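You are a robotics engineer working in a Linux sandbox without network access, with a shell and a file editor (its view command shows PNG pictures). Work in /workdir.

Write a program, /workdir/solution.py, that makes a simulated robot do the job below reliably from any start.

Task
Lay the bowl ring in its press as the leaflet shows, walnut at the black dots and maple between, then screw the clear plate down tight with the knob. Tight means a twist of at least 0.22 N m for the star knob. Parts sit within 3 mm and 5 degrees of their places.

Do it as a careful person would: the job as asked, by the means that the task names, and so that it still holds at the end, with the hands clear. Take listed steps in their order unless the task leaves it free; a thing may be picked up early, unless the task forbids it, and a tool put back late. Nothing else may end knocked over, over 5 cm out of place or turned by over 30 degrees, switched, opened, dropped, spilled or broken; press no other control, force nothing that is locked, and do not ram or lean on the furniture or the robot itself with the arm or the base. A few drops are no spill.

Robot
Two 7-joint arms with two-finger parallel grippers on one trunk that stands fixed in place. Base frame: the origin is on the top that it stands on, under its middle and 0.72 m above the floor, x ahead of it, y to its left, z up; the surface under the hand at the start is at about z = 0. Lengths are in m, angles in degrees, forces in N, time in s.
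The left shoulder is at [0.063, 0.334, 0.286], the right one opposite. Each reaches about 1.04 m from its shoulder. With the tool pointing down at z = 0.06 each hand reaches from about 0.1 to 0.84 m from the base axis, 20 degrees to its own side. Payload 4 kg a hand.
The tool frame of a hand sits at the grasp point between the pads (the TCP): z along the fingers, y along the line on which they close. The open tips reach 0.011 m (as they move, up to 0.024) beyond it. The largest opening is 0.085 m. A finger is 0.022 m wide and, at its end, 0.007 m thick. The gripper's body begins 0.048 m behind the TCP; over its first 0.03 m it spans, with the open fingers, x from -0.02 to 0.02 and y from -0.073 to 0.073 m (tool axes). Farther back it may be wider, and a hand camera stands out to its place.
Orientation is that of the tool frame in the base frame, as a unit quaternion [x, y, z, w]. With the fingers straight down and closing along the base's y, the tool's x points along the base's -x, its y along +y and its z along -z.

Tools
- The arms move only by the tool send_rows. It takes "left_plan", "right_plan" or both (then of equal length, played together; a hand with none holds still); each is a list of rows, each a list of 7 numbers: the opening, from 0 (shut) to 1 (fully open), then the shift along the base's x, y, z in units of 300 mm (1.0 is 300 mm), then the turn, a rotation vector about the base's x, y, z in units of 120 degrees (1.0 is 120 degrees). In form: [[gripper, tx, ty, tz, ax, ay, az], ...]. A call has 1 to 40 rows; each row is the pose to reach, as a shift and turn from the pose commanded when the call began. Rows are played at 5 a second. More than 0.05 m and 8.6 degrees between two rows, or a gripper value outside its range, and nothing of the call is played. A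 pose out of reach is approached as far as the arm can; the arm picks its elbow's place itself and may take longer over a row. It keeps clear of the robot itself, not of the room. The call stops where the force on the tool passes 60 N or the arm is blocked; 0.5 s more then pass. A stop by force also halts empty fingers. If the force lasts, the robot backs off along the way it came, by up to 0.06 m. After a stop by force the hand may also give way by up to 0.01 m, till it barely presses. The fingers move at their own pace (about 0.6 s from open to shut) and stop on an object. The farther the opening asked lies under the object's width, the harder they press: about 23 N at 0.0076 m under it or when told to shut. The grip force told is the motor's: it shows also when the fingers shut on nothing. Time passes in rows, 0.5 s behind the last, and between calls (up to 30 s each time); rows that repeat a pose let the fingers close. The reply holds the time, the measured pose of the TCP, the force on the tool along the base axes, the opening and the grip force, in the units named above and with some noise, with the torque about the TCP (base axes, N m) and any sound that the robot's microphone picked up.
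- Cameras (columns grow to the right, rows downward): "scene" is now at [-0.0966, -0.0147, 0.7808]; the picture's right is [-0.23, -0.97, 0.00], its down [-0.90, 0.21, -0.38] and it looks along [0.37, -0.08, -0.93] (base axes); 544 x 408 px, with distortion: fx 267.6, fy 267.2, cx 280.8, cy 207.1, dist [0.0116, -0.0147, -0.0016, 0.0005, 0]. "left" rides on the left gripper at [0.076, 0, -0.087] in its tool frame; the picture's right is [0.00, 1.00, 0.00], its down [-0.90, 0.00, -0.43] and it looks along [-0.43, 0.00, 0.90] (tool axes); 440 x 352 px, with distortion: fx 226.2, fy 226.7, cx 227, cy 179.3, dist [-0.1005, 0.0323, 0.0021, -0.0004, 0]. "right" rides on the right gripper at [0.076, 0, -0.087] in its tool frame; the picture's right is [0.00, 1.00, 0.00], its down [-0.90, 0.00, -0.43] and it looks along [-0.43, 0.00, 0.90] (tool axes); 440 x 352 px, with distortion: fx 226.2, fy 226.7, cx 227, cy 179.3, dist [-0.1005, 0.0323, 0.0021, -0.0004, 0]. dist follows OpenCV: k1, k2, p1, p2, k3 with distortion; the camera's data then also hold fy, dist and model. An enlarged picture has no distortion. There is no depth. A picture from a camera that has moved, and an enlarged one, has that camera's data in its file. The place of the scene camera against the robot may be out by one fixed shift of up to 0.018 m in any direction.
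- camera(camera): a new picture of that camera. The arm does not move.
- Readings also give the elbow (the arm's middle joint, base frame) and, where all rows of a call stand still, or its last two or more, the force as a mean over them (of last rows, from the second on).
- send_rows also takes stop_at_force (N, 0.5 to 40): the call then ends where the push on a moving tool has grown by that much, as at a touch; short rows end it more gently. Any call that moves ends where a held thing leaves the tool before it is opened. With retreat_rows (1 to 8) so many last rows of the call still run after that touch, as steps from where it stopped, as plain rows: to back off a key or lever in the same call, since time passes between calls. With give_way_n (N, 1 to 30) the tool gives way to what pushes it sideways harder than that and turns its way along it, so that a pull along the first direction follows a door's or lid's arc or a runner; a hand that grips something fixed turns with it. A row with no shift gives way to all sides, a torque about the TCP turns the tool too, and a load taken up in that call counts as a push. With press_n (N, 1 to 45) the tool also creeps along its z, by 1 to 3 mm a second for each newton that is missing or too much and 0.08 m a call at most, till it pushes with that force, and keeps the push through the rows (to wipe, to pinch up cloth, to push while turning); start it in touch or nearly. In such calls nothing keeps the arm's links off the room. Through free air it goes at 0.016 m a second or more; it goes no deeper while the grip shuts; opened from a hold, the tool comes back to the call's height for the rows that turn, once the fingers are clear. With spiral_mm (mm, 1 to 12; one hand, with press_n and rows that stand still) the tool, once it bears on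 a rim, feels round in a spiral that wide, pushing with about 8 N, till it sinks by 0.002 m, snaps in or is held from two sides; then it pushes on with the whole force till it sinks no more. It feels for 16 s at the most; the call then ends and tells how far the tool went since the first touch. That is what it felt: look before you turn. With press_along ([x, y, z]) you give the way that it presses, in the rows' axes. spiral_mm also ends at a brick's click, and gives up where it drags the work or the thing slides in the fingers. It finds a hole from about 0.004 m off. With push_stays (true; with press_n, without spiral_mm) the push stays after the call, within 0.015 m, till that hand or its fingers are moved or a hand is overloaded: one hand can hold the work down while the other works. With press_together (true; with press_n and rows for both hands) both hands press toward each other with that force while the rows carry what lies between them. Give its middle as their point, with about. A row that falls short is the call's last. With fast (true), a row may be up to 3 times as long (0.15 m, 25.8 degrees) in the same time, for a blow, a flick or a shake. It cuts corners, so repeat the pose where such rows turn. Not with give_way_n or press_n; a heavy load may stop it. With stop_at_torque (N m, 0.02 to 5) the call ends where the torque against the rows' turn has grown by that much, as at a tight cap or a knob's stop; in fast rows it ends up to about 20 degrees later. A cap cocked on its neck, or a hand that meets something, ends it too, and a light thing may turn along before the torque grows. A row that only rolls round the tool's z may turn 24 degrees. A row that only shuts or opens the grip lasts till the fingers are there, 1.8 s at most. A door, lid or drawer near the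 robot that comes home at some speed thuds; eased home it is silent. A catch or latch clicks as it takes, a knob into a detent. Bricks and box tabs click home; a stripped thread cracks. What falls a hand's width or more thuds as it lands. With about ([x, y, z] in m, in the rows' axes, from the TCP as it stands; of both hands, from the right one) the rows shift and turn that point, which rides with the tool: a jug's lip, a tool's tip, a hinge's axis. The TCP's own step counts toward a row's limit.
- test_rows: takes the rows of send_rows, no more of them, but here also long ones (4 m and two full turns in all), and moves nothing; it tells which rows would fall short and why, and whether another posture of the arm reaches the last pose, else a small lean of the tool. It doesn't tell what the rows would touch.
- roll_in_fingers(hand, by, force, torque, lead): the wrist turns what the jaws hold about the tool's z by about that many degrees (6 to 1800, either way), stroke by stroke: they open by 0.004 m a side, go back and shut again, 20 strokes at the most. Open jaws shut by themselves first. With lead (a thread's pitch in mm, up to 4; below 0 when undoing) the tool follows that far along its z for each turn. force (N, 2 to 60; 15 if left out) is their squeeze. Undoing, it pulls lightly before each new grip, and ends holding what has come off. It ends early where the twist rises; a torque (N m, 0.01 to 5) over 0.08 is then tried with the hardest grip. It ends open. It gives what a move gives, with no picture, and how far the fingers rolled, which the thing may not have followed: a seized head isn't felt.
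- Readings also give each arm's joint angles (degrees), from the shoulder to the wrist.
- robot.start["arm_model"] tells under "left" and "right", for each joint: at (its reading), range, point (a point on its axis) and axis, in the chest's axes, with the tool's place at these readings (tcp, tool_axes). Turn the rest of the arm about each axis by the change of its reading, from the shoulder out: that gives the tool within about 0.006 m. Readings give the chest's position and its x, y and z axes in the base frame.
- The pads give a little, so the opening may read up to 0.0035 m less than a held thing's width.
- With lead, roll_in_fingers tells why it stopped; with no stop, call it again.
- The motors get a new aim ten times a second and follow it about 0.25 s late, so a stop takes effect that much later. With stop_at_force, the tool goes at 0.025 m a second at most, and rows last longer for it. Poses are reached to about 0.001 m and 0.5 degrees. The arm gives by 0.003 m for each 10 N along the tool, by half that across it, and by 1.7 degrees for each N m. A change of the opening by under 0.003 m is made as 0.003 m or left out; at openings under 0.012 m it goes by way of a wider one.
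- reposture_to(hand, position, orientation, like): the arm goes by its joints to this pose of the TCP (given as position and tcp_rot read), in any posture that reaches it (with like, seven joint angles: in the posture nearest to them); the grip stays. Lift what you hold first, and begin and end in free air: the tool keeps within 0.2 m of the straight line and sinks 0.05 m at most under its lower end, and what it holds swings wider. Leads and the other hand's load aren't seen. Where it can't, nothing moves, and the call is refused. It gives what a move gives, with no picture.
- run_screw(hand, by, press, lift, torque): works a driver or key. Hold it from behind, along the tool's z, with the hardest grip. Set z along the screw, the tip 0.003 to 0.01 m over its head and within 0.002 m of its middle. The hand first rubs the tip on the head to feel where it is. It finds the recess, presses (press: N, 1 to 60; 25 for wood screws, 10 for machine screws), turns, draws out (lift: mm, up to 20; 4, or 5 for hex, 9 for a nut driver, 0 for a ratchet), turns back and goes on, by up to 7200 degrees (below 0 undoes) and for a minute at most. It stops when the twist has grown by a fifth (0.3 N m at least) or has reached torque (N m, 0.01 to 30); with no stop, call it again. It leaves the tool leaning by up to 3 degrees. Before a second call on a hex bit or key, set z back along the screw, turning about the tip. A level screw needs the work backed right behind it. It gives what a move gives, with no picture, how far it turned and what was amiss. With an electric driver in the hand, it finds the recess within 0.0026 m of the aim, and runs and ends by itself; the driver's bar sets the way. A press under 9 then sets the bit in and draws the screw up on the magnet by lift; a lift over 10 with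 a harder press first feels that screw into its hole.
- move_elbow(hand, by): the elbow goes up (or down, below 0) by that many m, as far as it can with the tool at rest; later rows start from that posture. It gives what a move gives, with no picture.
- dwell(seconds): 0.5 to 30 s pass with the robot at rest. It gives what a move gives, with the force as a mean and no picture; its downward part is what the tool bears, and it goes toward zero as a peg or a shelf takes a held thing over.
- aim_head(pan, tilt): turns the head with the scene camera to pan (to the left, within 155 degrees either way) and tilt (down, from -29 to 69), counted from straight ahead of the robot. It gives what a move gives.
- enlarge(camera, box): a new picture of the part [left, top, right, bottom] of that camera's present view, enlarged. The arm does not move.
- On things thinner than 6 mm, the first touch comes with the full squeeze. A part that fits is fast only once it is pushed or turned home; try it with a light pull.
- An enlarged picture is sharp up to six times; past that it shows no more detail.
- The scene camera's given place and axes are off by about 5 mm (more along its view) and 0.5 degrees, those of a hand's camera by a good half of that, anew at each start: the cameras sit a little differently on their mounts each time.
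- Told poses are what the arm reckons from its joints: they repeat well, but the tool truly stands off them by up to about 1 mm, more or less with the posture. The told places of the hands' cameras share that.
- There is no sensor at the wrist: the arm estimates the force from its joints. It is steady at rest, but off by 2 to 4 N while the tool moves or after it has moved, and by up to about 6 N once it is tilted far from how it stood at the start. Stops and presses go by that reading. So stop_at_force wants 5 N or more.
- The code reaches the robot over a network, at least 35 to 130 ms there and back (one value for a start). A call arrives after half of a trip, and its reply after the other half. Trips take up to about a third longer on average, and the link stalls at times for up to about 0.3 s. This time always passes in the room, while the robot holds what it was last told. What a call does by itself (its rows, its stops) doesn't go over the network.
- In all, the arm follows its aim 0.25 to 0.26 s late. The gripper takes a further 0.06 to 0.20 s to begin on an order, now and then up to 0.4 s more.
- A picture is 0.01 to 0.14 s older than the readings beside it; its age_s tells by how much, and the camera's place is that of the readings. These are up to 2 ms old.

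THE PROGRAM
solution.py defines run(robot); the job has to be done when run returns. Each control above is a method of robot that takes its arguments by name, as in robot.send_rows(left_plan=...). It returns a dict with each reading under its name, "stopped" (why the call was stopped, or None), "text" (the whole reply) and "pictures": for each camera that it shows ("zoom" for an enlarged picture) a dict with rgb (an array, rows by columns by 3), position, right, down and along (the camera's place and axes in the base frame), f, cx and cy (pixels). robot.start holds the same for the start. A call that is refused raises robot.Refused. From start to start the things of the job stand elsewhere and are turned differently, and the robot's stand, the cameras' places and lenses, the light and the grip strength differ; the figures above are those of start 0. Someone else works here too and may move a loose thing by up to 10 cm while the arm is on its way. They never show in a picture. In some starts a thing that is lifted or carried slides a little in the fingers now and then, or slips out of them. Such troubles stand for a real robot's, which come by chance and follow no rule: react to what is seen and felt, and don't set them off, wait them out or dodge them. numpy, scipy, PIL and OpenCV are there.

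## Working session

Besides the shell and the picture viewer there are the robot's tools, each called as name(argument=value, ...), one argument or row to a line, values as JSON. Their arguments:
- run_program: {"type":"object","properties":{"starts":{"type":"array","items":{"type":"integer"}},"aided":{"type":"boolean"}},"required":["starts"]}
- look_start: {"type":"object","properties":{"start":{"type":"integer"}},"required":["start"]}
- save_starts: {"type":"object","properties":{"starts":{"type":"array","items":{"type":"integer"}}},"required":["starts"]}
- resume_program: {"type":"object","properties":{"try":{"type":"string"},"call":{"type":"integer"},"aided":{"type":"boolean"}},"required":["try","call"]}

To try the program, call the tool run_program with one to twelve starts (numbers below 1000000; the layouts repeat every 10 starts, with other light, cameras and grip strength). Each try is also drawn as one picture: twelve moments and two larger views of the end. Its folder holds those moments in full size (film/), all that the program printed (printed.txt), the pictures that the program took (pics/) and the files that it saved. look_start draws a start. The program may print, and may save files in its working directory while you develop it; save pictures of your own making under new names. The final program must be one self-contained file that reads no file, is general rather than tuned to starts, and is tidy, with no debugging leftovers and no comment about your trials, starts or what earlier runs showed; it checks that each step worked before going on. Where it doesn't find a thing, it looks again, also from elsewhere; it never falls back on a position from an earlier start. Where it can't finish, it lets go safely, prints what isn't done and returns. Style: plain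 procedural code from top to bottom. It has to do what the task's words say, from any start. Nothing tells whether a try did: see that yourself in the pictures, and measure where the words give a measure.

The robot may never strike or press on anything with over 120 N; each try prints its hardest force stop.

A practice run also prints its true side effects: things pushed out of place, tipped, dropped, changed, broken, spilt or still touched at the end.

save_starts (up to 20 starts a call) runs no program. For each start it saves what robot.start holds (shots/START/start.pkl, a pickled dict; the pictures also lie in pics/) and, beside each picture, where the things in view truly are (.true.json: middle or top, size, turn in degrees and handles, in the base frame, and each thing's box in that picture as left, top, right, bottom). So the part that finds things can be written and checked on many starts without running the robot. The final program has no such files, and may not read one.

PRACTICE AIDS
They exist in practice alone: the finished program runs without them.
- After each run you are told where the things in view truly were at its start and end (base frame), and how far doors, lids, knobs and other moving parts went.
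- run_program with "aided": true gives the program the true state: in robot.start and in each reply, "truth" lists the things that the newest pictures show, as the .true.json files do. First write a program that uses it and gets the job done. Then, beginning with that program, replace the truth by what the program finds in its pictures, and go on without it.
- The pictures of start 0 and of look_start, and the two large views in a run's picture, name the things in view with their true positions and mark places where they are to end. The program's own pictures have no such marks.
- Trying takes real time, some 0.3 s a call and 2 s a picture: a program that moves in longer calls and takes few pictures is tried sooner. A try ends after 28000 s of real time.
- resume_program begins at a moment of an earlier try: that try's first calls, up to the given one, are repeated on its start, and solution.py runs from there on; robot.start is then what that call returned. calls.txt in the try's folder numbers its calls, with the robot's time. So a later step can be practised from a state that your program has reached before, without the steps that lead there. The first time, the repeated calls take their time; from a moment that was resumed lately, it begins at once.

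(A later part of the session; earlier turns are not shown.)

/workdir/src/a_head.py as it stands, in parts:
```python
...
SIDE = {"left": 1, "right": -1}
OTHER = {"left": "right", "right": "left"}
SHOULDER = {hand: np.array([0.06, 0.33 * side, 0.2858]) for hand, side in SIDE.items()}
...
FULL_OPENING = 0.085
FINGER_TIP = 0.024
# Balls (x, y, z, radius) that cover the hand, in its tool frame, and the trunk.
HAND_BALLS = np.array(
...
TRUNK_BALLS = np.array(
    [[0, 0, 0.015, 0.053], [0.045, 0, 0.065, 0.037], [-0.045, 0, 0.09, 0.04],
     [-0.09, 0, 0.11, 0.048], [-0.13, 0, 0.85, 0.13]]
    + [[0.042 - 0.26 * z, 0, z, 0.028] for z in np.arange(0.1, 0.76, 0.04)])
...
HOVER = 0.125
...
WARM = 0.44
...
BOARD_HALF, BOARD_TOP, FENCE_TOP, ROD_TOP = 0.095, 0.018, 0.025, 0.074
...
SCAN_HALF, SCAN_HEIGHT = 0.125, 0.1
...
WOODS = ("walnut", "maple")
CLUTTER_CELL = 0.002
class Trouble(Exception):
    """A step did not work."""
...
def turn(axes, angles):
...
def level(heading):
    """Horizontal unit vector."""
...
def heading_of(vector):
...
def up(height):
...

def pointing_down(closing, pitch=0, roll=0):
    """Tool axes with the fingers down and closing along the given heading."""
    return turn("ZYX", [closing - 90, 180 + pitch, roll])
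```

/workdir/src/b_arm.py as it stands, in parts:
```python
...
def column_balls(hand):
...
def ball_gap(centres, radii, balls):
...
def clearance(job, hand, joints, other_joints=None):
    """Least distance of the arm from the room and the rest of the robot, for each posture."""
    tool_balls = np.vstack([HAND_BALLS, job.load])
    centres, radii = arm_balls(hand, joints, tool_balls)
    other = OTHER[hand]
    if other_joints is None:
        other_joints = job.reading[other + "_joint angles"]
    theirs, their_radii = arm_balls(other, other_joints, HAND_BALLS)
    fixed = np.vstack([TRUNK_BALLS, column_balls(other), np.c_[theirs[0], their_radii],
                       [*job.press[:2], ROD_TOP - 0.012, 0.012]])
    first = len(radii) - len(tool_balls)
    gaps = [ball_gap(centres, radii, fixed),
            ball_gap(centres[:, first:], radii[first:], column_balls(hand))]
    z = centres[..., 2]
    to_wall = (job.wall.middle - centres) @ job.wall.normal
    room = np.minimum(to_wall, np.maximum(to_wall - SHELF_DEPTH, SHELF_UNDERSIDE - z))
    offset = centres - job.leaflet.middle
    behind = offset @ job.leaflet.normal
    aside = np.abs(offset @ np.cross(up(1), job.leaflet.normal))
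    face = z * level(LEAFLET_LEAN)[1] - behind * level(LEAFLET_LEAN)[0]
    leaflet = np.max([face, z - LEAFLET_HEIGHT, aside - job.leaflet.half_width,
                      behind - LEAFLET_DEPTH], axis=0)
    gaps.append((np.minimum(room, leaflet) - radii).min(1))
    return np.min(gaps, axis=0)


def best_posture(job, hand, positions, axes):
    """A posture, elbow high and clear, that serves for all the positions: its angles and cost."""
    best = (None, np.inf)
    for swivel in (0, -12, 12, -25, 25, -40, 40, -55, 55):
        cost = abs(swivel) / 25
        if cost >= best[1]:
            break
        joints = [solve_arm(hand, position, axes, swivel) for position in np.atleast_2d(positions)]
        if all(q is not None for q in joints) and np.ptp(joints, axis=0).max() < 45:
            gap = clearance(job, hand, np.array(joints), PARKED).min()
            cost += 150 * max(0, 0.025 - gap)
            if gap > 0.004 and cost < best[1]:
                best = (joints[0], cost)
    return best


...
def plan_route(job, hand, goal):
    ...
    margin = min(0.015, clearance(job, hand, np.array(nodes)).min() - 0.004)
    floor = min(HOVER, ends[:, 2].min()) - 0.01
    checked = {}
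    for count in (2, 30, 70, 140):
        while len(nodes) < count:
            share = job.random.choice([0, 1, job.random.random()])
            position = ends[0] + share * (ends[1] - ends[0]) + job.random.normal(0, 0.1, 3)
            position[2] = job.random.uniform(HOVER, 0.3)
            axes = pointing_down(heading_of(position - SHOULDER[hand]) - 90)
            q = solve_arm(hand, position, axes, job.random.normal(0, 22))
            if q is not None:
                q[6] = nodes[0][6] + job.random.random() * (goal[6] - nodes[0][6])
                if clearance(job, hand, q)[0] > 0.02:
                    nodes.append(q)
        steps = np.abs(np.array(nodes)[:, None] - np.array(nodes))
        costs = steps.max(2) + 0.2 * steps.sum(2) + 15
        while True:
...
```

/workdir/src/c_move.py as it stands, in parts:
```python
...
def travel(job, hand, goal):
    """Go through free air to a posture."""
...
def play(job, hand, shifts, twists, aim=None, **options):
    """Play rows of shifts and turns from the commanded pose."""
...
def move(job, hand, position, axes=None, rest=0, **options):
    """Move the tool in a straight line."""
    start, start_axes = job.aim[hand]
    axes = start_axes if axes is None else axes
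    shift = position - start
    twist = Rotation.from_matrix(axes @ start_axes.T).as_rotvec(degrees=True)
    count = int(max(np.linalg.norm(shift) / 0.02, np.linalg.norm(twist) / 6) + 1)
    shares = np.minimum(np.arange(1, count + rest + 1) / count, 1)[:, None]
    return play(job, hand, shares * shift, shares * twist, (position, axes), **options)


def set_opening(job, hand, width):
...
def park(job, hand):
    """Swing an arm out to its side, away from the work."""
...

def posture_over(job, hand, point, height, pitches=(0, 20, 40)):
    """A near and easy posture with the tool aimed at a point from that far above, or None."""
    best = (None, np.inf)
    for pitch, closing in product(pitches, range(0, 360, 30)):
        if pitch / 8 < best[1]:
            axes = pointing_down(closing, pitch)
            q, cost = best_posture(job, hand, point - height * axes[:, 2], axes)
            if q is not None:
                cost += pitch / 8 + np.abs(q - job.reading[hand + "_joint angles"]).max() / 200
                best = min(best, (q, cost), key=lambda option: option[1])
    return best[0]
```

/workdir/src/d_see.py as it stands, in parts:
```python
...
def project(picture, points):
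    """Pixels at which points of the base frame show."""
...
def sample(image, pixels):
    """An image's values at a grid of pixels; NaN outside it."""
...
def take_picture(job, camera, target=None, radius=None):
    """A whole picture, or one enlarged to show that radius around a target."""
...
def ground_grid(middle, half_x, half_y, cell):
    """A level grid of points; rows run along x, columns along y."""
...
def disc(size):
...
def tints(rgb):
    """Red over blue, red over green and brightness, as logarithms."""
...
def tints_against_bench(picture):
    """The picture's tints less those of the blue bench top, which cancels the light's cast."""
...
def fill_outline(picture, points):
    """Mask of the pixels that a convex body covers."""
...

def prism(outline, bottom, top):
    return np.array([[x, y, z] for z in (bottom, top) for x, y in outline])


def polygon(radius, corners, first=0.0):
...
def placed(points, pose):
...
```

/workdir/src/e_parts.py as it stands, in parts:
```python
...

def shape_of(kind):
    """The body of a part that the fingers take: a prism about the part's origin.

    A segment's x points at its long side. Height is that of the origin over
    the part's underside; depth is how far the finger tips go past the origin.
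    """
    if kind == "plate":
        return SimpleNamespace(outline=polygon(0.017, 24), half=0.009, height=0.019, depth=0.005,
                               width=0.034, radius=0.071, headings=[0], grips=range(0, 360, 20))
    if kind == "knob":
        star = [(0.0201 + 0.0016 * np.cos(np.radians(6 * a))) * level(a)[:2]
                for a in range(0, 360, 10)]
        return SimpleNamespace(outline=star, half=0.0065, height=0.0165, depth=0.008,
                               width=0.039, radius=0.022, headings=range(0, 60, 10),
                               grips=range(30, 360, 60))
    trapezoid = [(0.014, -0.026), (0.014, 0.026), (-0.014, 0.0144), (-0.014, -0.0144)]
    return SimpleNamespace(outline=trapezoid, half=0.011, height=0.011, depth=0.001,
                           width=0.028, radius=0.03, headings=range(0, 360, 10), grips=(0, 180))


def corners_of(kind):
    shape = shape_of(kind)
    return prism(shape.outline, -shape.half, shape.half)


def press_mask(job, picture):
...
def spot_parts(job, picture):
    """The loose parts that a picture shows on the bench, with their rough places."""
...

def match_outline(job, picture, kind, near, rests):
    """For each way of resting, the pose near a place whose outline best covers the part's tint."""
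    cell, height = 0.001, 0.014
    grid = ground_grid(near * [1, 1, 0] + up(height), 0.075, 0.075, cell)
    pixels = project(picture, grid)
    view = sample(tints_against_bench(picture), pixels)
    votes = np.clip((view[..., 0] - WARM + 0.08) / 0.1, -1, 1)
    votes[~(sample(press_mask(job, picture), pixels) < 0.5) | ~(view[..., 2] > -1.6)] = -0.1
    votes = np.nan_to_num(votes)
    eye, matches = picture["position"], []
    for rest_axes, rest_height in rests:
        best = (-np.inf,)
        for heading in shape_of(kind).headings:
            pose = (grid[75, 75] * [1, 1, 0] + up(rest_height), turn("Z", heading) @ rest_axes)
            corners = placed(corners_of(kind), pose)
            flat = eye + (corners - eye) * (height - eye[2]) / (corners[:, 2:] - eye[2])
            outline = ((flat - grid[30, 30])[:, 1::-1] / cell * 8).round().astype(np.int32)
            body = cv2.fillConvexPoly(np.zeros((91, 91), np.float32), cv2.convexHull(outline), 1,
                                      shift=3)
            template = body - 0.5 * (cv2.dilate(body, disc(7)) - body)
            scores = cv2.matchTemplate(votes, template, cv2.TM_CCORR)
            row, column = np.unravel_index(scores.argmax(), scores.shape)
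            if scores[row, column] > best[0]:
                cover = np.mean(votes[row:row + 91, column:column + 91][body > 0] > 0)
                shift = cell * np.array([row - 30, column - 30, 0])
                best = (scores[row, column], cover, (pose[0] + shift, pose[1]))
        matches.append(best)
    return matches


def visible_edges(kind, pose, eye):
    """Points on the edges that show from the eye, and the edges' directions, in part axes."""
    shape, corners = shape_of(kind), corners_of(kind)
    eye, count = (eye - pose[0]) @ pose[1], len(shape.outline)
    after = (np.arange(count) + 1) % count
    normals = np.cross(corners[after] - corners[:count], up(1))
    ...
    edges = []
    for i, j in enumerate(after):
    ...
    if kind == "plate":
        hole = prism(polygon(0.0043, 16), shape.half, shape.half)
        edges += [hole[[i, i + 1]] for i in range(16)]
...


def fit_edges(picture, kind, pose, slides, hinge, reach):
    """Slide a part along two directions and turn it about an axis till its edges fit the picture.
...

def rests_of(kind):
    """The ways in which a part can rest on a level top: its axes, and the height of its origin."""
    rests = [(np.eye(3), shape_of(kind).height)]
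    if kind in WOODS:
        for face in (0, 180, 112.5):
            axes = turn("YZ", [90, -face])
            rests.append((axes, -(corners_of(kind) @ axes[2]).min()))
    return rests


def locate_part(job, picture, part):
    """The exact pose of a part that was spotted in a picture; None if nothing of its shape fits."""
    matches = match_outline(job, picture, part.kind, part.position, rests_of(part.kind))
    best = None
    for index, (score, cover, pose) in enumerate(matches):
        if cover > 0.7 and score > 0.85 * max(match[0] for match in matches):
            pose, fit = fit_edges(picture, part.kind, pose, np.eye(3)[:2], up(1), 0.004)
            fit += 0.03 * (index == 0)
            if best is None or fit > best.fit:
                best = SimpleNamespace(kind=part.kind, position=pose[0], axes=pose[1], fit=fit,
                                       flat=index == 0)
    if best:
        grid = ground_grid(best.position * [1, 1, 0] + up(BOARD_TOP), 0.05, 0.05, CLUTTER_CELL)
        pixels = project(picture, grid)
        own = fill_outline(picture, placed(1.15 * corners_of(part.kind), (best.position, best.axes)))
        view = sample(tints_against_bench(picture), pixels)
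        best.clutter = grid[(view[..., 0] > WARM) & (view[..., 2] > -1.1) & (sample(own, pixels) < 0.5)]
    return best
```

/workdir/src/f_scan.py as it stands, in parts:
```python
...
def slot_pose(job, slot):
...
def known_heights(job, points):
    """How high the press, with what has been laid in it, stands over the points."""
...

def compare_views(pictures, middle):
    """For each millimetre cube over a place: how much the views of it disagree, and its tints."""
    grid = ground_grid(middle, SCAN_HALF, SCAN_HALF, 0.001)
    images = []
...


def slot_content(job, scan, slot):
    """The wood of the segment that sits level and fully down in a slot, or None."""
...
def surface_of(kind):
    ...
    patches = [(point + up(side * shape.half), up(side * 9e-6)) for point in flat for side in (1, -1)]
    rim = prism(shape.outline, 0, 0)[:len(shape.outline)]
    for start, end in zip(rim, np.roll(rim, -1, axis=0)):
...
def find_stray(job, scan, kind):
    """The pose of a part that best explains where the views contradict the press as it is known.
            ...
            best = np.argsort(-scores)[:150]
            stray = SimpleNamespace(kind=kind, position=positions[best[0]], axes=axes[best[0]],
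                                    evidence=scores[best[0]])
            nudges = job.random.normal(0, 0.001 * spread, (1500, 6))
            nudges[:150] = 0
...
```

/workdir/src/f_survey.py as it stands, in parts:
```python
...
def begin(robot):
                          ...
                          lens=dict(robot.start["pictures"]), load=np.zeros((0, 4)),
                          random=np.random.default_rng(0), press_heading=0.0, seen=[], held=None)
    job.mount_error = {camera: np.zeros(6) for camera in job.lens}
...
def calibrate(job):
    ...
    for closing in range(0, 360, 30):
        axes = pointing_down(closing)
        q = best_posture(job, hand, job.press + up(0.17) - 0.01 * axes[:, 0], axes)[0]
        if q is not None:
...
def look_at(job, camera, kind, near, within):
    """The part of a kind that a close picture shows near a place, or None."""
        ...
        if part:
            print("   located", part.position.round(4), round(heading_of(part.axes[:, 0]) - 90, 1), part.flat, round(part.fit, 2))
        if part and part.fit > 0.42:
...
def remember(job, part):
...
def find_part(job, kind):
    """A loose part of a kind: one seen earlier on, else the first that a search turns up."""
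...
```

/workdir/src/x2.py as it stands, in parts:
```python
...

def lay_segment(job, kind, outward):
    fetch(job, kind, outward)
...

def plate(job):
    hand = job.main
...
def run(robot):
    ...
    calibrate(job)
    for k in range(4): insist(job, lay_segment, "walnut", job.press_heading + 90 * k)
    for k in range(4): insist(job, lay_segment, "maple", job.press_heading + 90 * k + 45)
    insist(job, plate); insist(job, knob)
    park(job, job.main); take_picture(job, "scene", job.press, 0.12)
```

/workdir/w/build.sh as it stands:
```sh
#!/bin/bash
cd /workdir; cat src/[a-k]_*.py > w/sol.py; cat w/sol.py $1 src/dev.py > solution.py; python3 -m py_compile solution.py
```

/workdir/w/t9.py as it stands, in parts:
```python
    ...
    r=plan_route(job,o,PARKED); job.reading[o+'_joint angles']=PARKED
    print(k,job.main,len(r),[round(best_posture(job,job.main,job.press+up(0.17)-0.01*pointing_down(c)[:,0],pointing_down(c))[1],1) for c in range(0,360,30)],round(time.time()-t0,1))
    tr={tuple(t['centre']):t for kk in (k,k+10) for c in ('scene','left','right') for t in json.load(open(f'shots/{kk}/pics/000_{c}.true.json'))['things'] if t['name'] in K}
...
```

```bash
cd /workdir; python3 - <<'E'
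def sub(f,a,b):
    s=open(f).read(); assert s.count(a)==1,(f,a,s.count(a)); open(f,'w').write(s.replace(a,b))
def cut(f,a,b,new):
    s=open(f).read(); i=s.index(a); j=s.index(b,i) if b else len(s); open(f,'w').write(s[:i]+new+s[j:])
f='src/a_head.py'
cut(f,'def pointing_down',None,'''def tool_axes(closing, pitch=0):
    """Fingers that close along a direction and point down, or lean so that the camera rises."""
    down = closing[2] * closing - up(1)
    down /= np.linalg.norm(down)
    return np.c_[np.cross(closing, down), closing, down] @ turn("Y", pitch)


''')
sub(f,"FINGER_TIP = 0.024\n","FINGER_TIP, FINGER_PLAY = 0.024, 0.0065\n")
f='src/b_arm.py'
sub(f,'''    fixed = np.vstack([TRUNK_BALLS, column_balls(other), np.c_[theirs[0], their_radii],
                       [*job.press[:2], ROD_TOP - 0.012, 0.012]])
    first = len(radii) - len(tool_balls)
    gaps = [ball_gap(centres, radii, fixed),
            ball_gap(centres[:, first:], radii[first:], column_balls(hand))]
''','''    robot = np.vstack([TRUNK_BALLS, column_balls(other), np.c_[theirs[0], their_radii]])
    rod = np.array([[*job.press[:2], ROD_TOP - 0.005, 0.005]])
    tool = np.arange(len(radii) - len(tool_balls), len(radii))
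    body = tool[tool_balls[:, 2] < -0.05]
    gaps = [ball_gap(centres, radii, robot),
            ball_gap(centres[:, tool], radii[tool], column_balls(hand)),
            ball_gap(centres[:, body], radii[body] - 0.012, rod),
            (centres[:, body, 2] - radii[body]).min(1)]
''')
sub(f,'''            cost += 150 * max(0, 0.025 - gap)
''','''            cost += 150 * max(0, 0.025 - gap)
            cost += np.abs(joints[0] - job.reading[hand + "_joint angles"]).max() / 300
''')
sub(f,'''    """A posture, elbow high and clear, that serves for all the positions: its angles and cost."""''','''    """A near posture, elbow high and clear, that serves for all positions: angles and cost."""''')
sub(f,"axes = pointing_down(heading_of(position - SHOULDER[hand]) - 90)","axes = tool_axes(level(heading_of(position - SHOULDER[hand]) - 90))")
f='src/c_move.py'
sub(f,'''    return play(job, hand, shares * shift, shares * twist, (position, axes), **options)
''','''    reply = play(job, hand, shares * shift, shares * twist, (position, axes), **options)
    if reply["stopped"]:
        share = (job.aim[hand][0] - start) @ shift / (shift @ shift)
        job.aim[hand] = (start + share * shift, axes)
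    return reply
''')
cut(f,'def posture_over',None,'''def posture_over(job, hand, point, height, pitches=(0, 20, 40), headings=range(0, 360, 30)):
    """A near and easy posture with the tool aimed at a point from that far above, or None."""
    best = (None, np.inf)
    for pitch, heading in product(pitches, headings):
        if pitch / 8 < best[1]:
            axes = tool_axes(level(heading), pitch)
            q, cost = best_posture(job, hand, point - height * axes[:, 2], axes)
            best = min(best, (q, cost + pitch / 8), key=lambda option: option[1])
    return best[0]


''')
f='src/e_parts.py'
cut(f,'def shape_of','def corners_of','''def shape_of(kind):
    """The body of a part that the fingers take: a prism about the part's origin.

    A segment's x points at its long side. Depth is how far the finger tips go
    past the origin; the foot is what the part stands on.
    """
    if kind == "plate":
        return SimpleNamespace(outline=polygon(0.017, 24), half=0.009, depth=0.005, radius=0.071,
                               foot=prism(polygon(0.071, 12), -0.019), period=10)
    if kind == "knob":
        star = [(0.0201 + 0.0016 * np.cos(np.radians(6 * a))) * level(a)[:2]
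                for a in range(0, 360, 10)]
        return SimpleNamespace(outline=star, half=0.0065, depth=0.008, radius=0.022,
                               foot=prism(polygon(0.007, 6), -0.0165), period=60)
    trapezoid = [(0.014, -0.026), (0.014, 0.026), (-0.014, 0.0144), (-0.014, -0.0144)]
    return SimpleNamespace(outline=trapezoid, half=0.011, depth=0.001, radius=0.03,
                           foot=prism(trapezoid, -0.011), period=360)


def rest_height(kind, axes):
    """How high a part's origin is when it touches a level top, turned like that."""
    return -(np.vstack([corners_of(kind), shape_of(kind).foot]) @ axes[2]).min()


''')
sub('src/d_see.py','''def prism(outline, bottom, top):
    return np.array([[x, y, z] for z in (bottom, top) for x, y in outline])''','''def prism(outline, *heights):
    return np.array([[x, y, z] for z in heights for x, y in outline])''')
sub('src/f_scan.py',"rim = prism(shape.outline, 0, 0)[:len(shape.outline)]","rim = prism(shape.outline, 0)")
sub(f,"hole = prism(polygon(0.0043, 16), shape.half, shape.half)","hole = prism(polygon(0.0043, 16), shape.half, shape.half)")
sub(f,'''    for rest_axes, rest_height in rests:
        best = (-np.inf,)
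        for heading in shape_of(kind).headings:
            pose = (grid[75, 75] * [1, 1, 0] + up(rest_height), turn("Z", heading) @ rest_axes)
''','''    for rest in rests_of(kind):
        best, origin = (-np.inf,), grid[60, 60] * [1, 1, 0] + up(rest_height(kind, rest))
        for heading in range(0, shape_of(kind).period if abs(rest[2, 2]) > 0.99 else 360, 10):
            pose = (origin, turn("Z", heading) @ rest)
''')
sub(f,"def match_outline(job, picture, kind, near, rests):","def match_outline(job, picture, kind, near):")
sub(f,"up(height), 0.075, 0.075, cell)","up(height), 0.06, 0.06, cell)")
sub(f,"flat - grid[30, 30]","flat - grid[15, 15]")
sub(f,"[row - 30, column - 30, 0]","[row - 15, column - 15, 0]")
cut(f,'def rests_of',None,'''def rests_of(kind):
    """The ways in which a part can rest on a level top, the proper one first."""
    if kind in WOODS:
        return [np.eye(3)] + [turn("YZ", [90, -face]) for face in (0, 180, 112.5)]
    return [np.eye(3)]


def locate_part(job, picture, spot):
    """The exact pose of a part that was spotted in a picture; None if nothing of its shape fits."""
    matches = match_outline(job, picture, spot.kind, spot.position)
    part = None
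    for index, (score, cover, pose) in enumerate(matches):
        if cover > 0.7 and score > 0.85 * max(match[0] for match in matches):
            pose, fit = fit_edges(picture, spot.kind, pose, np.eye(3)[:2], up(1), 0.004)
            fit += 0.03 * (index == 0)
            if part is None or fit > part.fit:
                part = SimpleNamespace(kind=spot.kind, position=pose[0], axes=pose[1], fit=fit)
    if part:
        image, pose = tints_against_bench(picture), (part.position, part.axes)
        grid = ground_grid(part.position * [1, 1, 0] + up(BOARD_TOP), 0.05, 0.05, CLUTTER_CELL)
        pixels = project(picture, grid)
        own = fill_outline(picture, placed(1.15 * corners_of(part.kind), pose))
        view = sample(image, pixels)
        part.clutter = grid[(view[..., 0] > WARM) & (view[..., 2] > -1.1)
                            & (sample(own, pixels) < 0.5)]
    return part


''')
f='src/f_survey.py'
sub(f,"seen=[], held=None)","seen=[], held=None,\n                          laid=set(), plate_on=False, in_doubt=False)")
sub(f,'''        axes = pointing_down(closing)
        q = best_posture''','''        axes = tool_axes(level(closing))
        q = best_posture''')
sub(f,"part.flat, round","part.axes[2].round(2), round")
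sub('src/f_scan.py','''            stray = SimpleNamespace(kind=kind, position=positions[best[0]], axes=axes[best[0]],
                                    evidence=scores[best[0]])
''','''            stray = SimpleNamespace(kind=kind, position=positions[best[0]], axes=axes[best[0]],
                                    evidence=scores[best[0]], clutter=np.zeros((0, 3)))
''')
sub('src/f_scan.py','''def compare_views(pictures, middle):
    """For each millimetre cube over a place: how much the views of it disagree, and its tints."""
''','''def view_all_round(job, middle):
    """Pictures of a place from as many sides as the main hand can take them."""
    hand, pictures = job.main, []
    park(job, OTHER[hand])
    set_opening(job, hand, FULL_OPENING)
    postures = []
    for heading in range(0, 360, 60):
        point = middle + 0.02 * level(heading - 90)
        postures.append(posture_over(job, hand, point, 0.185, (0, 12), (heading, heading + 25)))
    postures = [q for q in postures if q is not None]
    postures.sort(key=lambda q: -q[6] * np.sign(job.reading[hand + "_joint angles"][6]))
    for q in postures:
        travel(job, hand, q)
        pictures.append(take_picture(job, hand, middle + up(0.03), SCAN_HALF))
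    if len(pictures) < 3:
        raise Trouble("the press cannot be viewed from enough sides")
    return pictures


def compare_views(pictures, middle):
    """For each millimetre cube over a place: how much the views of it disagree, and its tints."""
''')
E
cat > src/g_fetch.py <<'E'
# ---------------------------------------------------------------- fetching a part

def is_level(part):
    return part.axes[2, 2] > 0.995


def grips_of(part):
    """Directions along which the jaws can close, the widths met, and how poor each grip is."""
    x, y, z = part.axes.T
    if part.kind == "plate":
        grips = [(part.axes @ level(a), 0.034, 0) for a in range(0, 180, 15)]
    elif part.kind == "knob":
        grips = [(part.axes @ level(a), 0.039, 0) for a in (30, 90, 150)]
    else:
        grips = [(x, 0.028, 0), (y, 0.05, 3), (z, 0.022, 0)]
    return [(sign * closing, width, flaw) for closing, width, flaw in grips for sign in (1, -1)
            if abs(closing[2]) < 0.65]


def grasp_pose(job, part, closing, width, pitch):
    """The tool's pose for a grip, and how far it had to be raised to keep the fingers clear."""
    axes = tool_axes(closing, pitch)
    position = part.position - (FINGER_TIP - shape_of(part.kind).depth) * axes[:, 2]
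    fingers = np.array([[x, side * (width / 2 + FINGER_PLAY + out), FINGER_TIP - back]
                        for x in np.linspace(-0.011, 0.011, 5) for side in (1, -1)
                        for out, back in ((0, 0), (0.004, 0), (0.008, 0), (0.013, 0.014),
                                          (0.02, 0.03))])
    fingers = placed(fingers, (position, axes))
    rise = max(0, (known_heights(job, fingers) + 0.0015 - fingers[:, 2]).max())
    if part.kind == "plate":
        rise = max(rise, 0.011 * np.linalg.norm(np.cross(axes[:, 2], part.axes[:, 2])))
    return position + up(rise), axes, rise


def crowding(part, closing, width):
    """The share of the open fingers' footprints that other things take up."""
    offsets = part.clutter - part.position
    across = np.abs(offsets @ closing) - width / 2
    hits = (np.abs(offsets @ np.cross(closing, up(1))) < 0.012) & (np.abs(across - 0.01) < 0.006)
    return hits.sum() * CLUTTER_CELL ** 2 / (0.024 * 0.012)


def plan_grasp(job, part, slot=None):
    """The cheapest grasp of a part. A direct one lets the main hand take it to its place."""
    best = SimpleNamespace(cost=np.inf)
    for pitch, hand, (closing, width, flaw) in product(
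            (0, 13, 26, 39), (job.main, OTHER[job.main]), grips_of(part)):
        position, axes, rise = grasp_pose(job, part, closing, width, pitch)
        direct = hand == job.main and is_level(part) and not (flaw or pitch or rise > 0.002)
        cost = (pitch / 10 + 4 * (not direct) + flaw + (hand != job.main) + 500 * rise
                + 6 * abs(closing[2]) + 8 * np.sqrt(crowding(part, closing, width))
                + 0.5 * job.random.random())
        if cost >= best.cost or rise > 0.025:
            continue
        hover = position + (max(0.07, HOVER - position[2]) / axes[2, 2]) * axes[:, 2]
        q, strain = best_posture(job, hand, [hover, position], axes)
        if q is None:
            continue
        if direct and slot is not None:
            place, seated = slot_pose(job, slot)
            end = best_posture(job, hand, place * [1, 1, 0] + up(HOVER), seated @ part.axes.T @ axes)[0]
            direct = end is not None
            cost += np.abs(end - q).max() / 150 if direct else 4
        if cost + strain < best.cost:
            best = SimpleNamespace(cost=cost + strain, hand=hand, posture=q, closing=closing,
                                   pitch=pitch, width=width, direct=direct, part=part)
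    if np.isinf(best.cost):
        raise Trouble(f"the {part.kind} lies out of reach")
    print("grasp", part.kind, best.hand, best.pitch, best.closing.round(2), best.width, best.direct, round(best.cost, 1))
    return best


def holds(job):
    hand = job.held.hand
    return job.reading[hand + "_grip_force"] > 8 and job.reading[hand + "_width"] > 0.015


def look_again(job, grasp):
    """From over a part, see exactly how it lies, and fit the grasp to that."""
    part = look_at(job, grasp.hand, grasp.part.kind, grasp.part.position, 0.03)
    if part is None:
        raise Trouble(f"the {grasp.part.kind} is no longer there")
    closings = [closing for closing, width, _ in grips_of(part)
                if width == grasp.width and closing @ grasp.closing > 0.8]
    if not closings or is_level(part) != is_level(grasp.part):
        remember(job, part)
        raise Trouble(f"the {part.kind} lies differently now")
    grasp.part, grasp.closing = part, max(closings, key=lambda closing: closing @ grasp.closing)


def take(job, grasp, look=True):
    """Go over a part, grip it and lift it."""
    hand, kind = grasp.hand, grasp.part.kind
    park(job, OTHER[hand])
    set_opening(job, hand, grasp.width + 2 * FINGER_PLAY)
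    travel(job, hand, grasp.posture)
    if look:
        look_again(job, grasp)
    position, axes, _ = grasp_pose(job, grasp.part, grasp.closing, grasp.width, grasp.pitch)
    move(job, hand, position - (0.026 if look else 0.05) * axes[:, 2], axes)
    if move(job, hand, position, stop_at_force=8)["stopped"]:
        grasp.direct &= np.linalg.norm(position - job.aim[hand][0]) < 0.002
        move(job, hand, job.aim[hand][0] - 0.001 * axes[:, 2])
    job.held, grasp.tool = grasp, job.aim[hand]
    grasp.direct &= -0.0045 < set_opening(job, hand, grasp.width - 0.009) - grasp.width < 0.002
    if holds(job):
        foot = placed(shape_of(kind).foot, (grasp.part.position, grasp.part.axes))
        job.load = np.c_[(foot - grasp.tool[0]) @ axes, np.full(len(foot), 0.01)]
        move(job, hand, grasp.tool[0] + up(max(HOVER - grasp.tool[0][2], 0.088 - foot[:, 2].min())))
    if not holds(job):
        raise Trouble(f"the {kind} did not come along")


def back_off(job, hand):
    """Draw the fingers back along their length to a safe height."""
    position, axes = job.aim[hand]
    if position[2] < HOVER - 0.005:
        move(job, hand, position + (HOVER - position[2]) * axes[:, 2] / axes[2, 2])


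def let_go(job, gap=0.012):
    hand = job.held.hand
    job.held, job.load = None, np.zeros((0, 4))
    set_opening(job, hand, min(job.reading[hand + "_width"] + gap, FULL_OPENING))
    back_off(job, hand)


def free_places(job, part):
    """Bare places on the bench that suit the main hand, the nearest to a part first."""
    picture, cell = take_picture(job, "scene"), 0.005
    grid = ground_grid(np.array([0.25, 0, 0]), 0.3, 0.6, cell)
    view = sample(tints_against_bench(picture), project(picture, grid))
    bare = (view[..., 0] < 0.17) & (view[..., 2] > -0.9)
    bare &= (np.abs(grid - job.press).max(2) > BOARD_HALF) & (grid[..., 0] > 0.05)
    for other in spot_parts(job, picture) + job.seen:
        bare &= np.linalg.norm(grid - other.position, axis=2) > shape_of(other.kind).radius
    bare = cv2.morphologyEx(np.uint8(bare), cv2.MORPH_CLOSE, disc(3))
    room = cv2.distanceTransform(np.pad(bare, 1), cv2.DIST_L2, 5)[1:-1, 1:-1] * cell
    reach = np.linalg.norm((grid - SHOULDER[job.main])[..., :2], axis=2)
    good = (room > shape_of(part.kind).radius + 0.025) & (reach > 0.3) & (reach < 0.68)
    places = grid[::4, ::4][good[::4, ::4]]
    return places[np.argsort(np.linalg.norm(places - part.position, axis=1))]


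def rightings(grasp):
    """Turns that level the held part as far as the tool can lean, the fullest first."""
    top, tool = grasp.part.axes[:, 2], grasp.tool[1]
    tops = [top, -top] if grasp.part.kind in WOODS else [top]
    turns = []
    for top, share in product(tops, np.linspace(1, 0, 19)):
        hinge = np.cross(top, up(1)) if abs(top[2]) < 0.99 else tool[:, 1]
        angle = np.arccos(np.clip(top[2], -1, 1))
        change = Rotation.from_rotvec(share * angle * hinge / np.linalg.norm(hinge)).as_matrix()
        if (change @ tool)[2, 2] < -level(56)[0]:
            turns.append(((1 - share) * angle, change))
    turns.sort(key=lambda option: option[0])
    return [change for _, change in turns[:2] + turns[4::4]]


def plan_set_down(job):
    """A bare place for the held part: the arm's posture over it, the tool's pose, the part there."""
    hand, part, (tool_position, tool) = job.held.hand, job.held.part, job.held.tool
    places = free_places(job, part)
    for righting in rightings(job.held):
        best = (np.inf,)
        for place in places[:30].tolist() + places[30::4].tolist():
            distance = 10 * np.linalg.norm(place - part.position)
            if distance > best[0]:
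                break
            for heading in range(0, 360, 40):
                change = turn("Z", heading) @ righting
                there = SimpleNamespace(kind=part.kind, axes=change @ part.axes, clutter=part.clutter[:0])
                there.position = place + up(rest_height(part.kind, there.axes))
                position = there.position + change @ (tool_position - part.position)
                q, strain = best_posture(job, hand, [position + up(0.09), position], change @ tool)
                cost = distance + strain + 0.5 * job.random.random()
                if cost < best[0]:
                    best = (cost, q, position, there)
        if np.isfinite(best[0]):
            return best[1:]
    raise Trouble(f"there is no room to put the {part.kind} down")


def set_aside(job):
    """Put the held part down where the main hand can take it well."""
    hand = job.held.hand
    q, position, part = plan_set_down(job)
    print("   set aside at", part.position.round(3), part.axes[2].round(2))
    travel(job, hand, q)
    move(job, hand, position + up(0.02))
    move(job, hand, position - up(0.008), stop_at_force=6)
    let_go(job, 0.012 if is_level(part) else 0.024)
    if is_level(part):
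        remember(job, part)


def fetch(job, kind, slot=None):
    """Get a part of a kind into the main hand, held upright."""
    for _ in range(4):
        grasp = plan_grasp(job, find_part(job, kind), slot)
        take(job, grasp)
        if grasp.direct:
            return
        set_aside(job)
    raise Trouble(f"no good grip on the {kind} was found")


E
cat > src/h_lay.py <<'E'
# ---------------------------------------------------------------- laying the ring

def lower(job, place, height):
    """Go down over a place till the held part bears on something; gives the tool's height."""
    move(job, job.main, place + up(height), stop_at_force=8)
    return job.reading[job.main + "_position"][2]


def wiggle(job, axes, size):
    """Press lightly and circle ever less widely, so that a segment slips off the chamfers."""
    position = job.aim[job.main][0]
    angles = np.radians(np.arange(1, 21) * 45)[:, None]
    sizes = size * np.clip(np.linspace(1.8, 0, 20), 0, 1)[:, None]
    shifts = sizes * (np.sin(angles) * axes[:, 0] + 0.6 * np.cos(angles) * axes[:, 1])
    play(job, job.main, shifts, np.zeros_like(shifts), press_n=8)
    height = job.reading[job.main + "_position"][2]
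    job.aim[job.main] = (position * [1, 1, 0] + up(height - 0.002), axes)
    return height


def lay_segment(job, slot):
    """Rest a segment on the fence, where the gap is wider, slide it inward and seat it."""
    kind, hand = WOODS[slot % 2], job.main
    fetch(job, kind, slot)
    place, seated = slot_pose(job, slot)
    place, axes = place * [1, 1, 0], seated @ job.held.part.axes.T @ job.held.tool[1]
    beside = place + 0.005 * seated[:, 0]
    travel(job, hand, best_posture(job, hand, place + up(HOVER), axes)[0])
    move(job, hand, beside + up(0.085), axes)
    on_fence = lower(job, beside, 0.053)
    print("   fence", on_fence)
    if not 0.055 < on_fence < 0.069:
        raise Trouble(f"the {kind} did not come down on the fence")
    move(job, hand, place + up(on_fence + 0.001))
    print("   first", round(on_fence - lower(job, place, on_fence - 0.012), 4))
    for size in (0.0015, 0.003):
        depth = on_fence - wiggle(job, axes, size)
        print("   depth", round(depth, 4))
        if depth > FENCE_TOP - BOARD_TOP - 0.0012:
            break
    else:
        raise Trouble(f"the {kind} did not go into its place")
    move(job, hand, job.aim[hand][0] + up(0.002))
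    let_go(job, 0.006)
    job.laid.add(slot)


def inspect_press(job):
    """See which segments sit right, and take off the press whatever else lies on it."""
    for _ in range(6):
        scan = compare_views(view_all_round(job, job.press), job.press)
        job.laid = {slot for slot in range(8) if slot_content(job, scan, slot) == WOODS[slot % 2]}
        stray = find_stray(job, scan, "maple")
        print("stray", stray.position.round(3), stray.axes[2].round(2), round(stray.evidence, 1))
        if stray.evidence < 13:
            job.in_doubt = False
            return
        take(job, plan_grasp(job, stray), look=False)
        set_aside(job)
    raise Trouble("the press could not be cleared")


def lay_ring(job):
    while True:
        if job.in_doubt:
            inspect_press(job)
        if len(job.laid) == 8:
            return
        for slot in (0, 2, 4, 6, 1, 3, 5, 7):
            if slot not in job.laid:
                lay_segment(job, slot)
        job.in_doubt = True


def free_hands(job):
    """After a mishap: put down what is still held, and bring the hands up."""
    if job.held and holds(job):
        position = job.aim[job.held.hand][0]
        move(job, job.held.hand, position + up(max(0, HOVER - position[2])))
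        set_aside(job)
    elif job.held:
        let_go(job)
    for hand in SIDE:
        back_off(job, hand)


def insist(job, step, *arguments):
    """Try a step till it works, within reason."""
    for tries_left in reversed(range(12)):
        try:
            free_hands(job)
            return step(job, *arguments)
        except Trouble as trouble:
            print("TROUBLE", trouble)
            job.in_doubt |= job.held is not None and np.linalg.norm((job.aim[job.held.hand][0] - job.press)[:2]) < 0.25
            job.in_doubt |= "in sight" in str(trouble)
            if not tries_left:
                raise


E
python3 - <<'E'
s=open('/workdir/src/x2.py').read()
i=s.index('def lay_segment'); j=s.index('def plate')
s=s[:i]+s[j:]
i=s.index('    for k in range(4): insist'); j=s.index('    insist(job, plate)')
s=s[:i]+'    insist(job, lay_ring)\n'+s[j:]
open('/workdir/src/x2.py','w').write(s)
E
w/build.sh src/x2.py; python3 -m pyflakes solution.py 2>/dev/null; grep -n "pointing_down\|\.flat\b\|\.height\b" solution.py; sed -i 's/pointing_down(c)/tool_axes(level(c))/g; s/shape_of(kind).height/rest_height(kind,np.eye(3))/' w/t9.py; python3 w/t9.py | grep -v "^grasp" | grep "   "
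```

```text
     ['wL0d2.7', 'wL39-8.7', 'mL0d3.4', 'wL0d1.5', 'mL0d0.6', 'wL0d1.8', 'mL0d0.9', 'pR0-5.6'] 0.2
     ['wR0d1.5', 'mL0-5.8', 'wR0d1.2', 'mR26-6.9', 'wL0-5.6', 'mR0d1.4', 'wR0d1.0', 'mL0-5.5', 'pL13-8.1', 'kL0-5.6'] 0.0
     ['wL0d0.7', 'wL26-11.4', 'mL0d1.0', 'wL0d1.1', 'mR0-5.6', 'wL0d1.3', 'mL0d0.5', 'pR0-5.5', 'kL26-7.1', 'mR0-5.7', 'wL0d1.5'] 0.0
     ['wR0d0.9', 'mR0d0.8', 'wR0d1.9', 'wR26-14.6', 'mR0d1.7', 'wR0d1.8', 'mR0d3.7', 'pL13-8.1', 'kR0d2.1', 'wR0d1.0', 'mR13-8.3'] 0.0
     ['wR0d1.7', 'mR26-14.1', 'wR0d0.7', 'wR0d2.3', 'mR0d1.0', 'wR0d0.7', 'mR13-5.6', 'pL0-5.2', 'kR0d0.3'] 0.0
     ['wR0d1.6', 'mR0d0.8', 'wR0d1.1', 'mR0d3.7', 'wR0d0.9', 'mL0-5.7', 'wR0-8.9', 'mR0d1.4', 'pL0-5.3', 'kR0d0.2'] 0.0
     ['wR39-11.9', 'mR0d0.5', 'wR26-7.8', 'mR0d2.0', 'wL0-5.5', 'mL0-5.7', 'wR0d1.6', 'mL0-5.6', 'pL0-5.2', 'kR0d0.2'] 0.0
     ['wR0d1.8', 'mR0d2.1', 'wL0-5.6', 'mL0-7.5', 'mR0d0.9', 'wR0d1.8', 'mR0d0.8', 'pL0-5.2', 'kR0d0.4', 'wR13-5.9'] 0.0
     ['wL0d1.2', 'wL13-5.8', 'mL0d1.8', 'wL0d1.7', 'mR0-5.4', 'mL0d3.7', 'pR0-5.6', 'kR0-5.4'] 0.0
     ['wR26-7.0', 'mL13-9.8', 'wR0d0.7', 'mR13-6.1', 'wR0d2.7', 'mR0d0.8', 'wL0-7.7', 'mR0d0.9', 'pL0-5.3', 'kR0d0.3'] 0.0
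```

run_program(
  starts=[5],
  aided=true,
)

```text
start 5: the program crashed; ended at 2369 s after 1324 calls; force stops 0; side effects: none; picture: runs/017_start5/film.png
truly, at the start (base frame, m): walnut segment middle [0.454, 0.139, 0.011], turned 50.0 degrees; maple segment middle [0.16, -0.042, 0.011], turned -91.0 degrees; walnut segment middle [0.446, -0.12, 0.011], turned -165.0 degrees; maple segment middle [0.135, 0.232, 0.011], turned 1.0 degrees; walnut segment middle [0.319, 0.309, 0.011], turned 18.0 degrees; maple segment middle [0.109, -0.115, 0.011], turned -87.0 degrees; walnut segment middle [0.357, 0.035, 0.011], turned 149.0 degrees; maple segment middle [0.154, 0.165, 0.011], turned -129.0 degrees; press plate middle [0.356, 0.444, 0.014], turned 109.0 degrees; star knob middle [0.454, 0.02, 0.012], turned 125.0 degrees; bowl ring leaflet middle [0.622, 0.121, 0.133], turned -96.0 degrees; long walnut strip middle [0.57, 0.65, 0.011], turned -22.0 degrees
truly, at the end (base frame, m): walnut segment middle [0.36, 0.15, 0.029], turned -90.0 degrees; maple segment middle [0.275, 0.115, 0.029], turned 135.0 degrees; walnut segment middle [0.261, 0.15, 0.029], turned 90.0 degrees; maple segment middle [0.275, 0.186, 0.029], turned 45.0 degrees; maple segment middle [0.346, 0.115, 0.029], turned -135.0 degrees; walnut segment middle [0.309, 0.1, 0.029], turned 180.0 degrees; press plate middle [0.31, 0.149, 0.054], turned 42.0 degrees; star knob middle [0.368, -0.022, 0.021], turned -176.0 degrees; long maple strip middle [0.56, -0.35, 0.011], turned 18.0 degrees
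, 138, 0, 41, -47]
   #1305 camera 
   #1306 send_ 2346.4s l [-0.0002, 0.1302, 0.1601] [-0.9, -1.0, 1.8] 0.0853 0.1 [88, 0, -18, 138, 0, 41, -47]
   #1307 repos 2349.1s l [0.1947, 0.0698, 0.1641] [-1.3, -0.8, 2.1] 0.0853 0.0 [82, 10, 23, 126, -6, 44, -15]
   #1308 repos 2351.8s l [0.3499, 0.1005, 0.1599] [-1.4, -0.4, 2.1] 0.0853 0.1 [38, 19, 0, 113, 0, 47, -7]
   #1309 camera 
   #1310 enlarge 
   look left knob [('knob', array([ 0.368, -0.018]))]
   #1311 send_ 2353.2s l [0.3497, 0.1003, 0.16] [-1.3, -0.5, 2.0] 0.0853 0.1 [38, 19, 0, 113, 0, 47, -7]
   #1312 repos 2355.4s l [0.1997, -0.0999, 0.1597] [-1.2, -1.8, 1.5] 0.0853 0.1 [70, 28, -1, 98, 0, 53, 17]
   #1313 camera 
   #1314 enlarge 
   look left knob [('knob', array([ 0.377, -0.006]))]
   #1315 send_ 2356.9s l [0.2001, -0.0996, 0.1598] [-1.4, -1.7, 1.8] 0.0853 0.0 [70, 28, -1, 98, 0, 53, 17]
   #1316 repos 2358.9s l [-0.0004, -0.13, 0.16] [-2.1, -1.0, 1.6] 0.0853 0.1 [98, 29, 1, 95, 0, 54, 23]
   #1317 camera 
   #1318 send_ 2360.2s l [-0.0001, -0.13, 0.16] [-1.8, -0.8, 1.5] 0.0853 0.0 [98, 29, 1, 95, 0, 54, 23]
   #1319 repos 2362.6s l [0.1683, -0.1374, 0.2594] [-1.2, -1.1, 1.0] 0.0853 0.1 [80, 25, 6, 82, -3, 71, 54]
   #1320 repos 2365.5s l [0.4005, -0.2502, 0.16] [-0.5, -1.2, 1.8] 0.0853 0.0 [59, 59, 1, 36, -1, 84, 61]
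   #1321 camera 
   #1322 send_ 2366.8s l [0.4002, -0.2502, 0.1601] [-0.5, -1.5, 1.7] 0.0853 0.1 [59, 59, 1, 36, -1, 84, 61]
   #1323 repos 2369.1s l [0.2282, -0.4027, 0.1508] [-0.2, -1.2, 0.1] 0.0853 0.1 [70, 61, 0, 37, -15, 68, 53]
   #1324 camera 
TROUBLE no loose knob is in sight
real 2373
Traceback (most recent call last):
  File "solution.py", line 1350, in run
    _run(p)
    ~~~~^^^
  File "solution.py", line 1322, in run
    insist(job, plate); insist(job, knob)
                        ~~~~~~^^^^^^^^^^^
  File "solution.py", line 1279, in insist
    return step(job, *arguments)
  File "solution.py", line 1307, in knob
    fetch(job, "knob"); inhand(job)
    ~~~~~^^^^^^^^^^^^^
  File "solution.py", line 1180, in fetch
    grasp = plan_grasp(job, find_part(job, kind), slot)
                            ~~~~~~~~~^^^^^^^^^^^
  File "solution.py", line 970, in find_part
    raise Trouble(f"no loose {kind} is in sight")
<run_path>.Trouble: no loose knob is in sight
```

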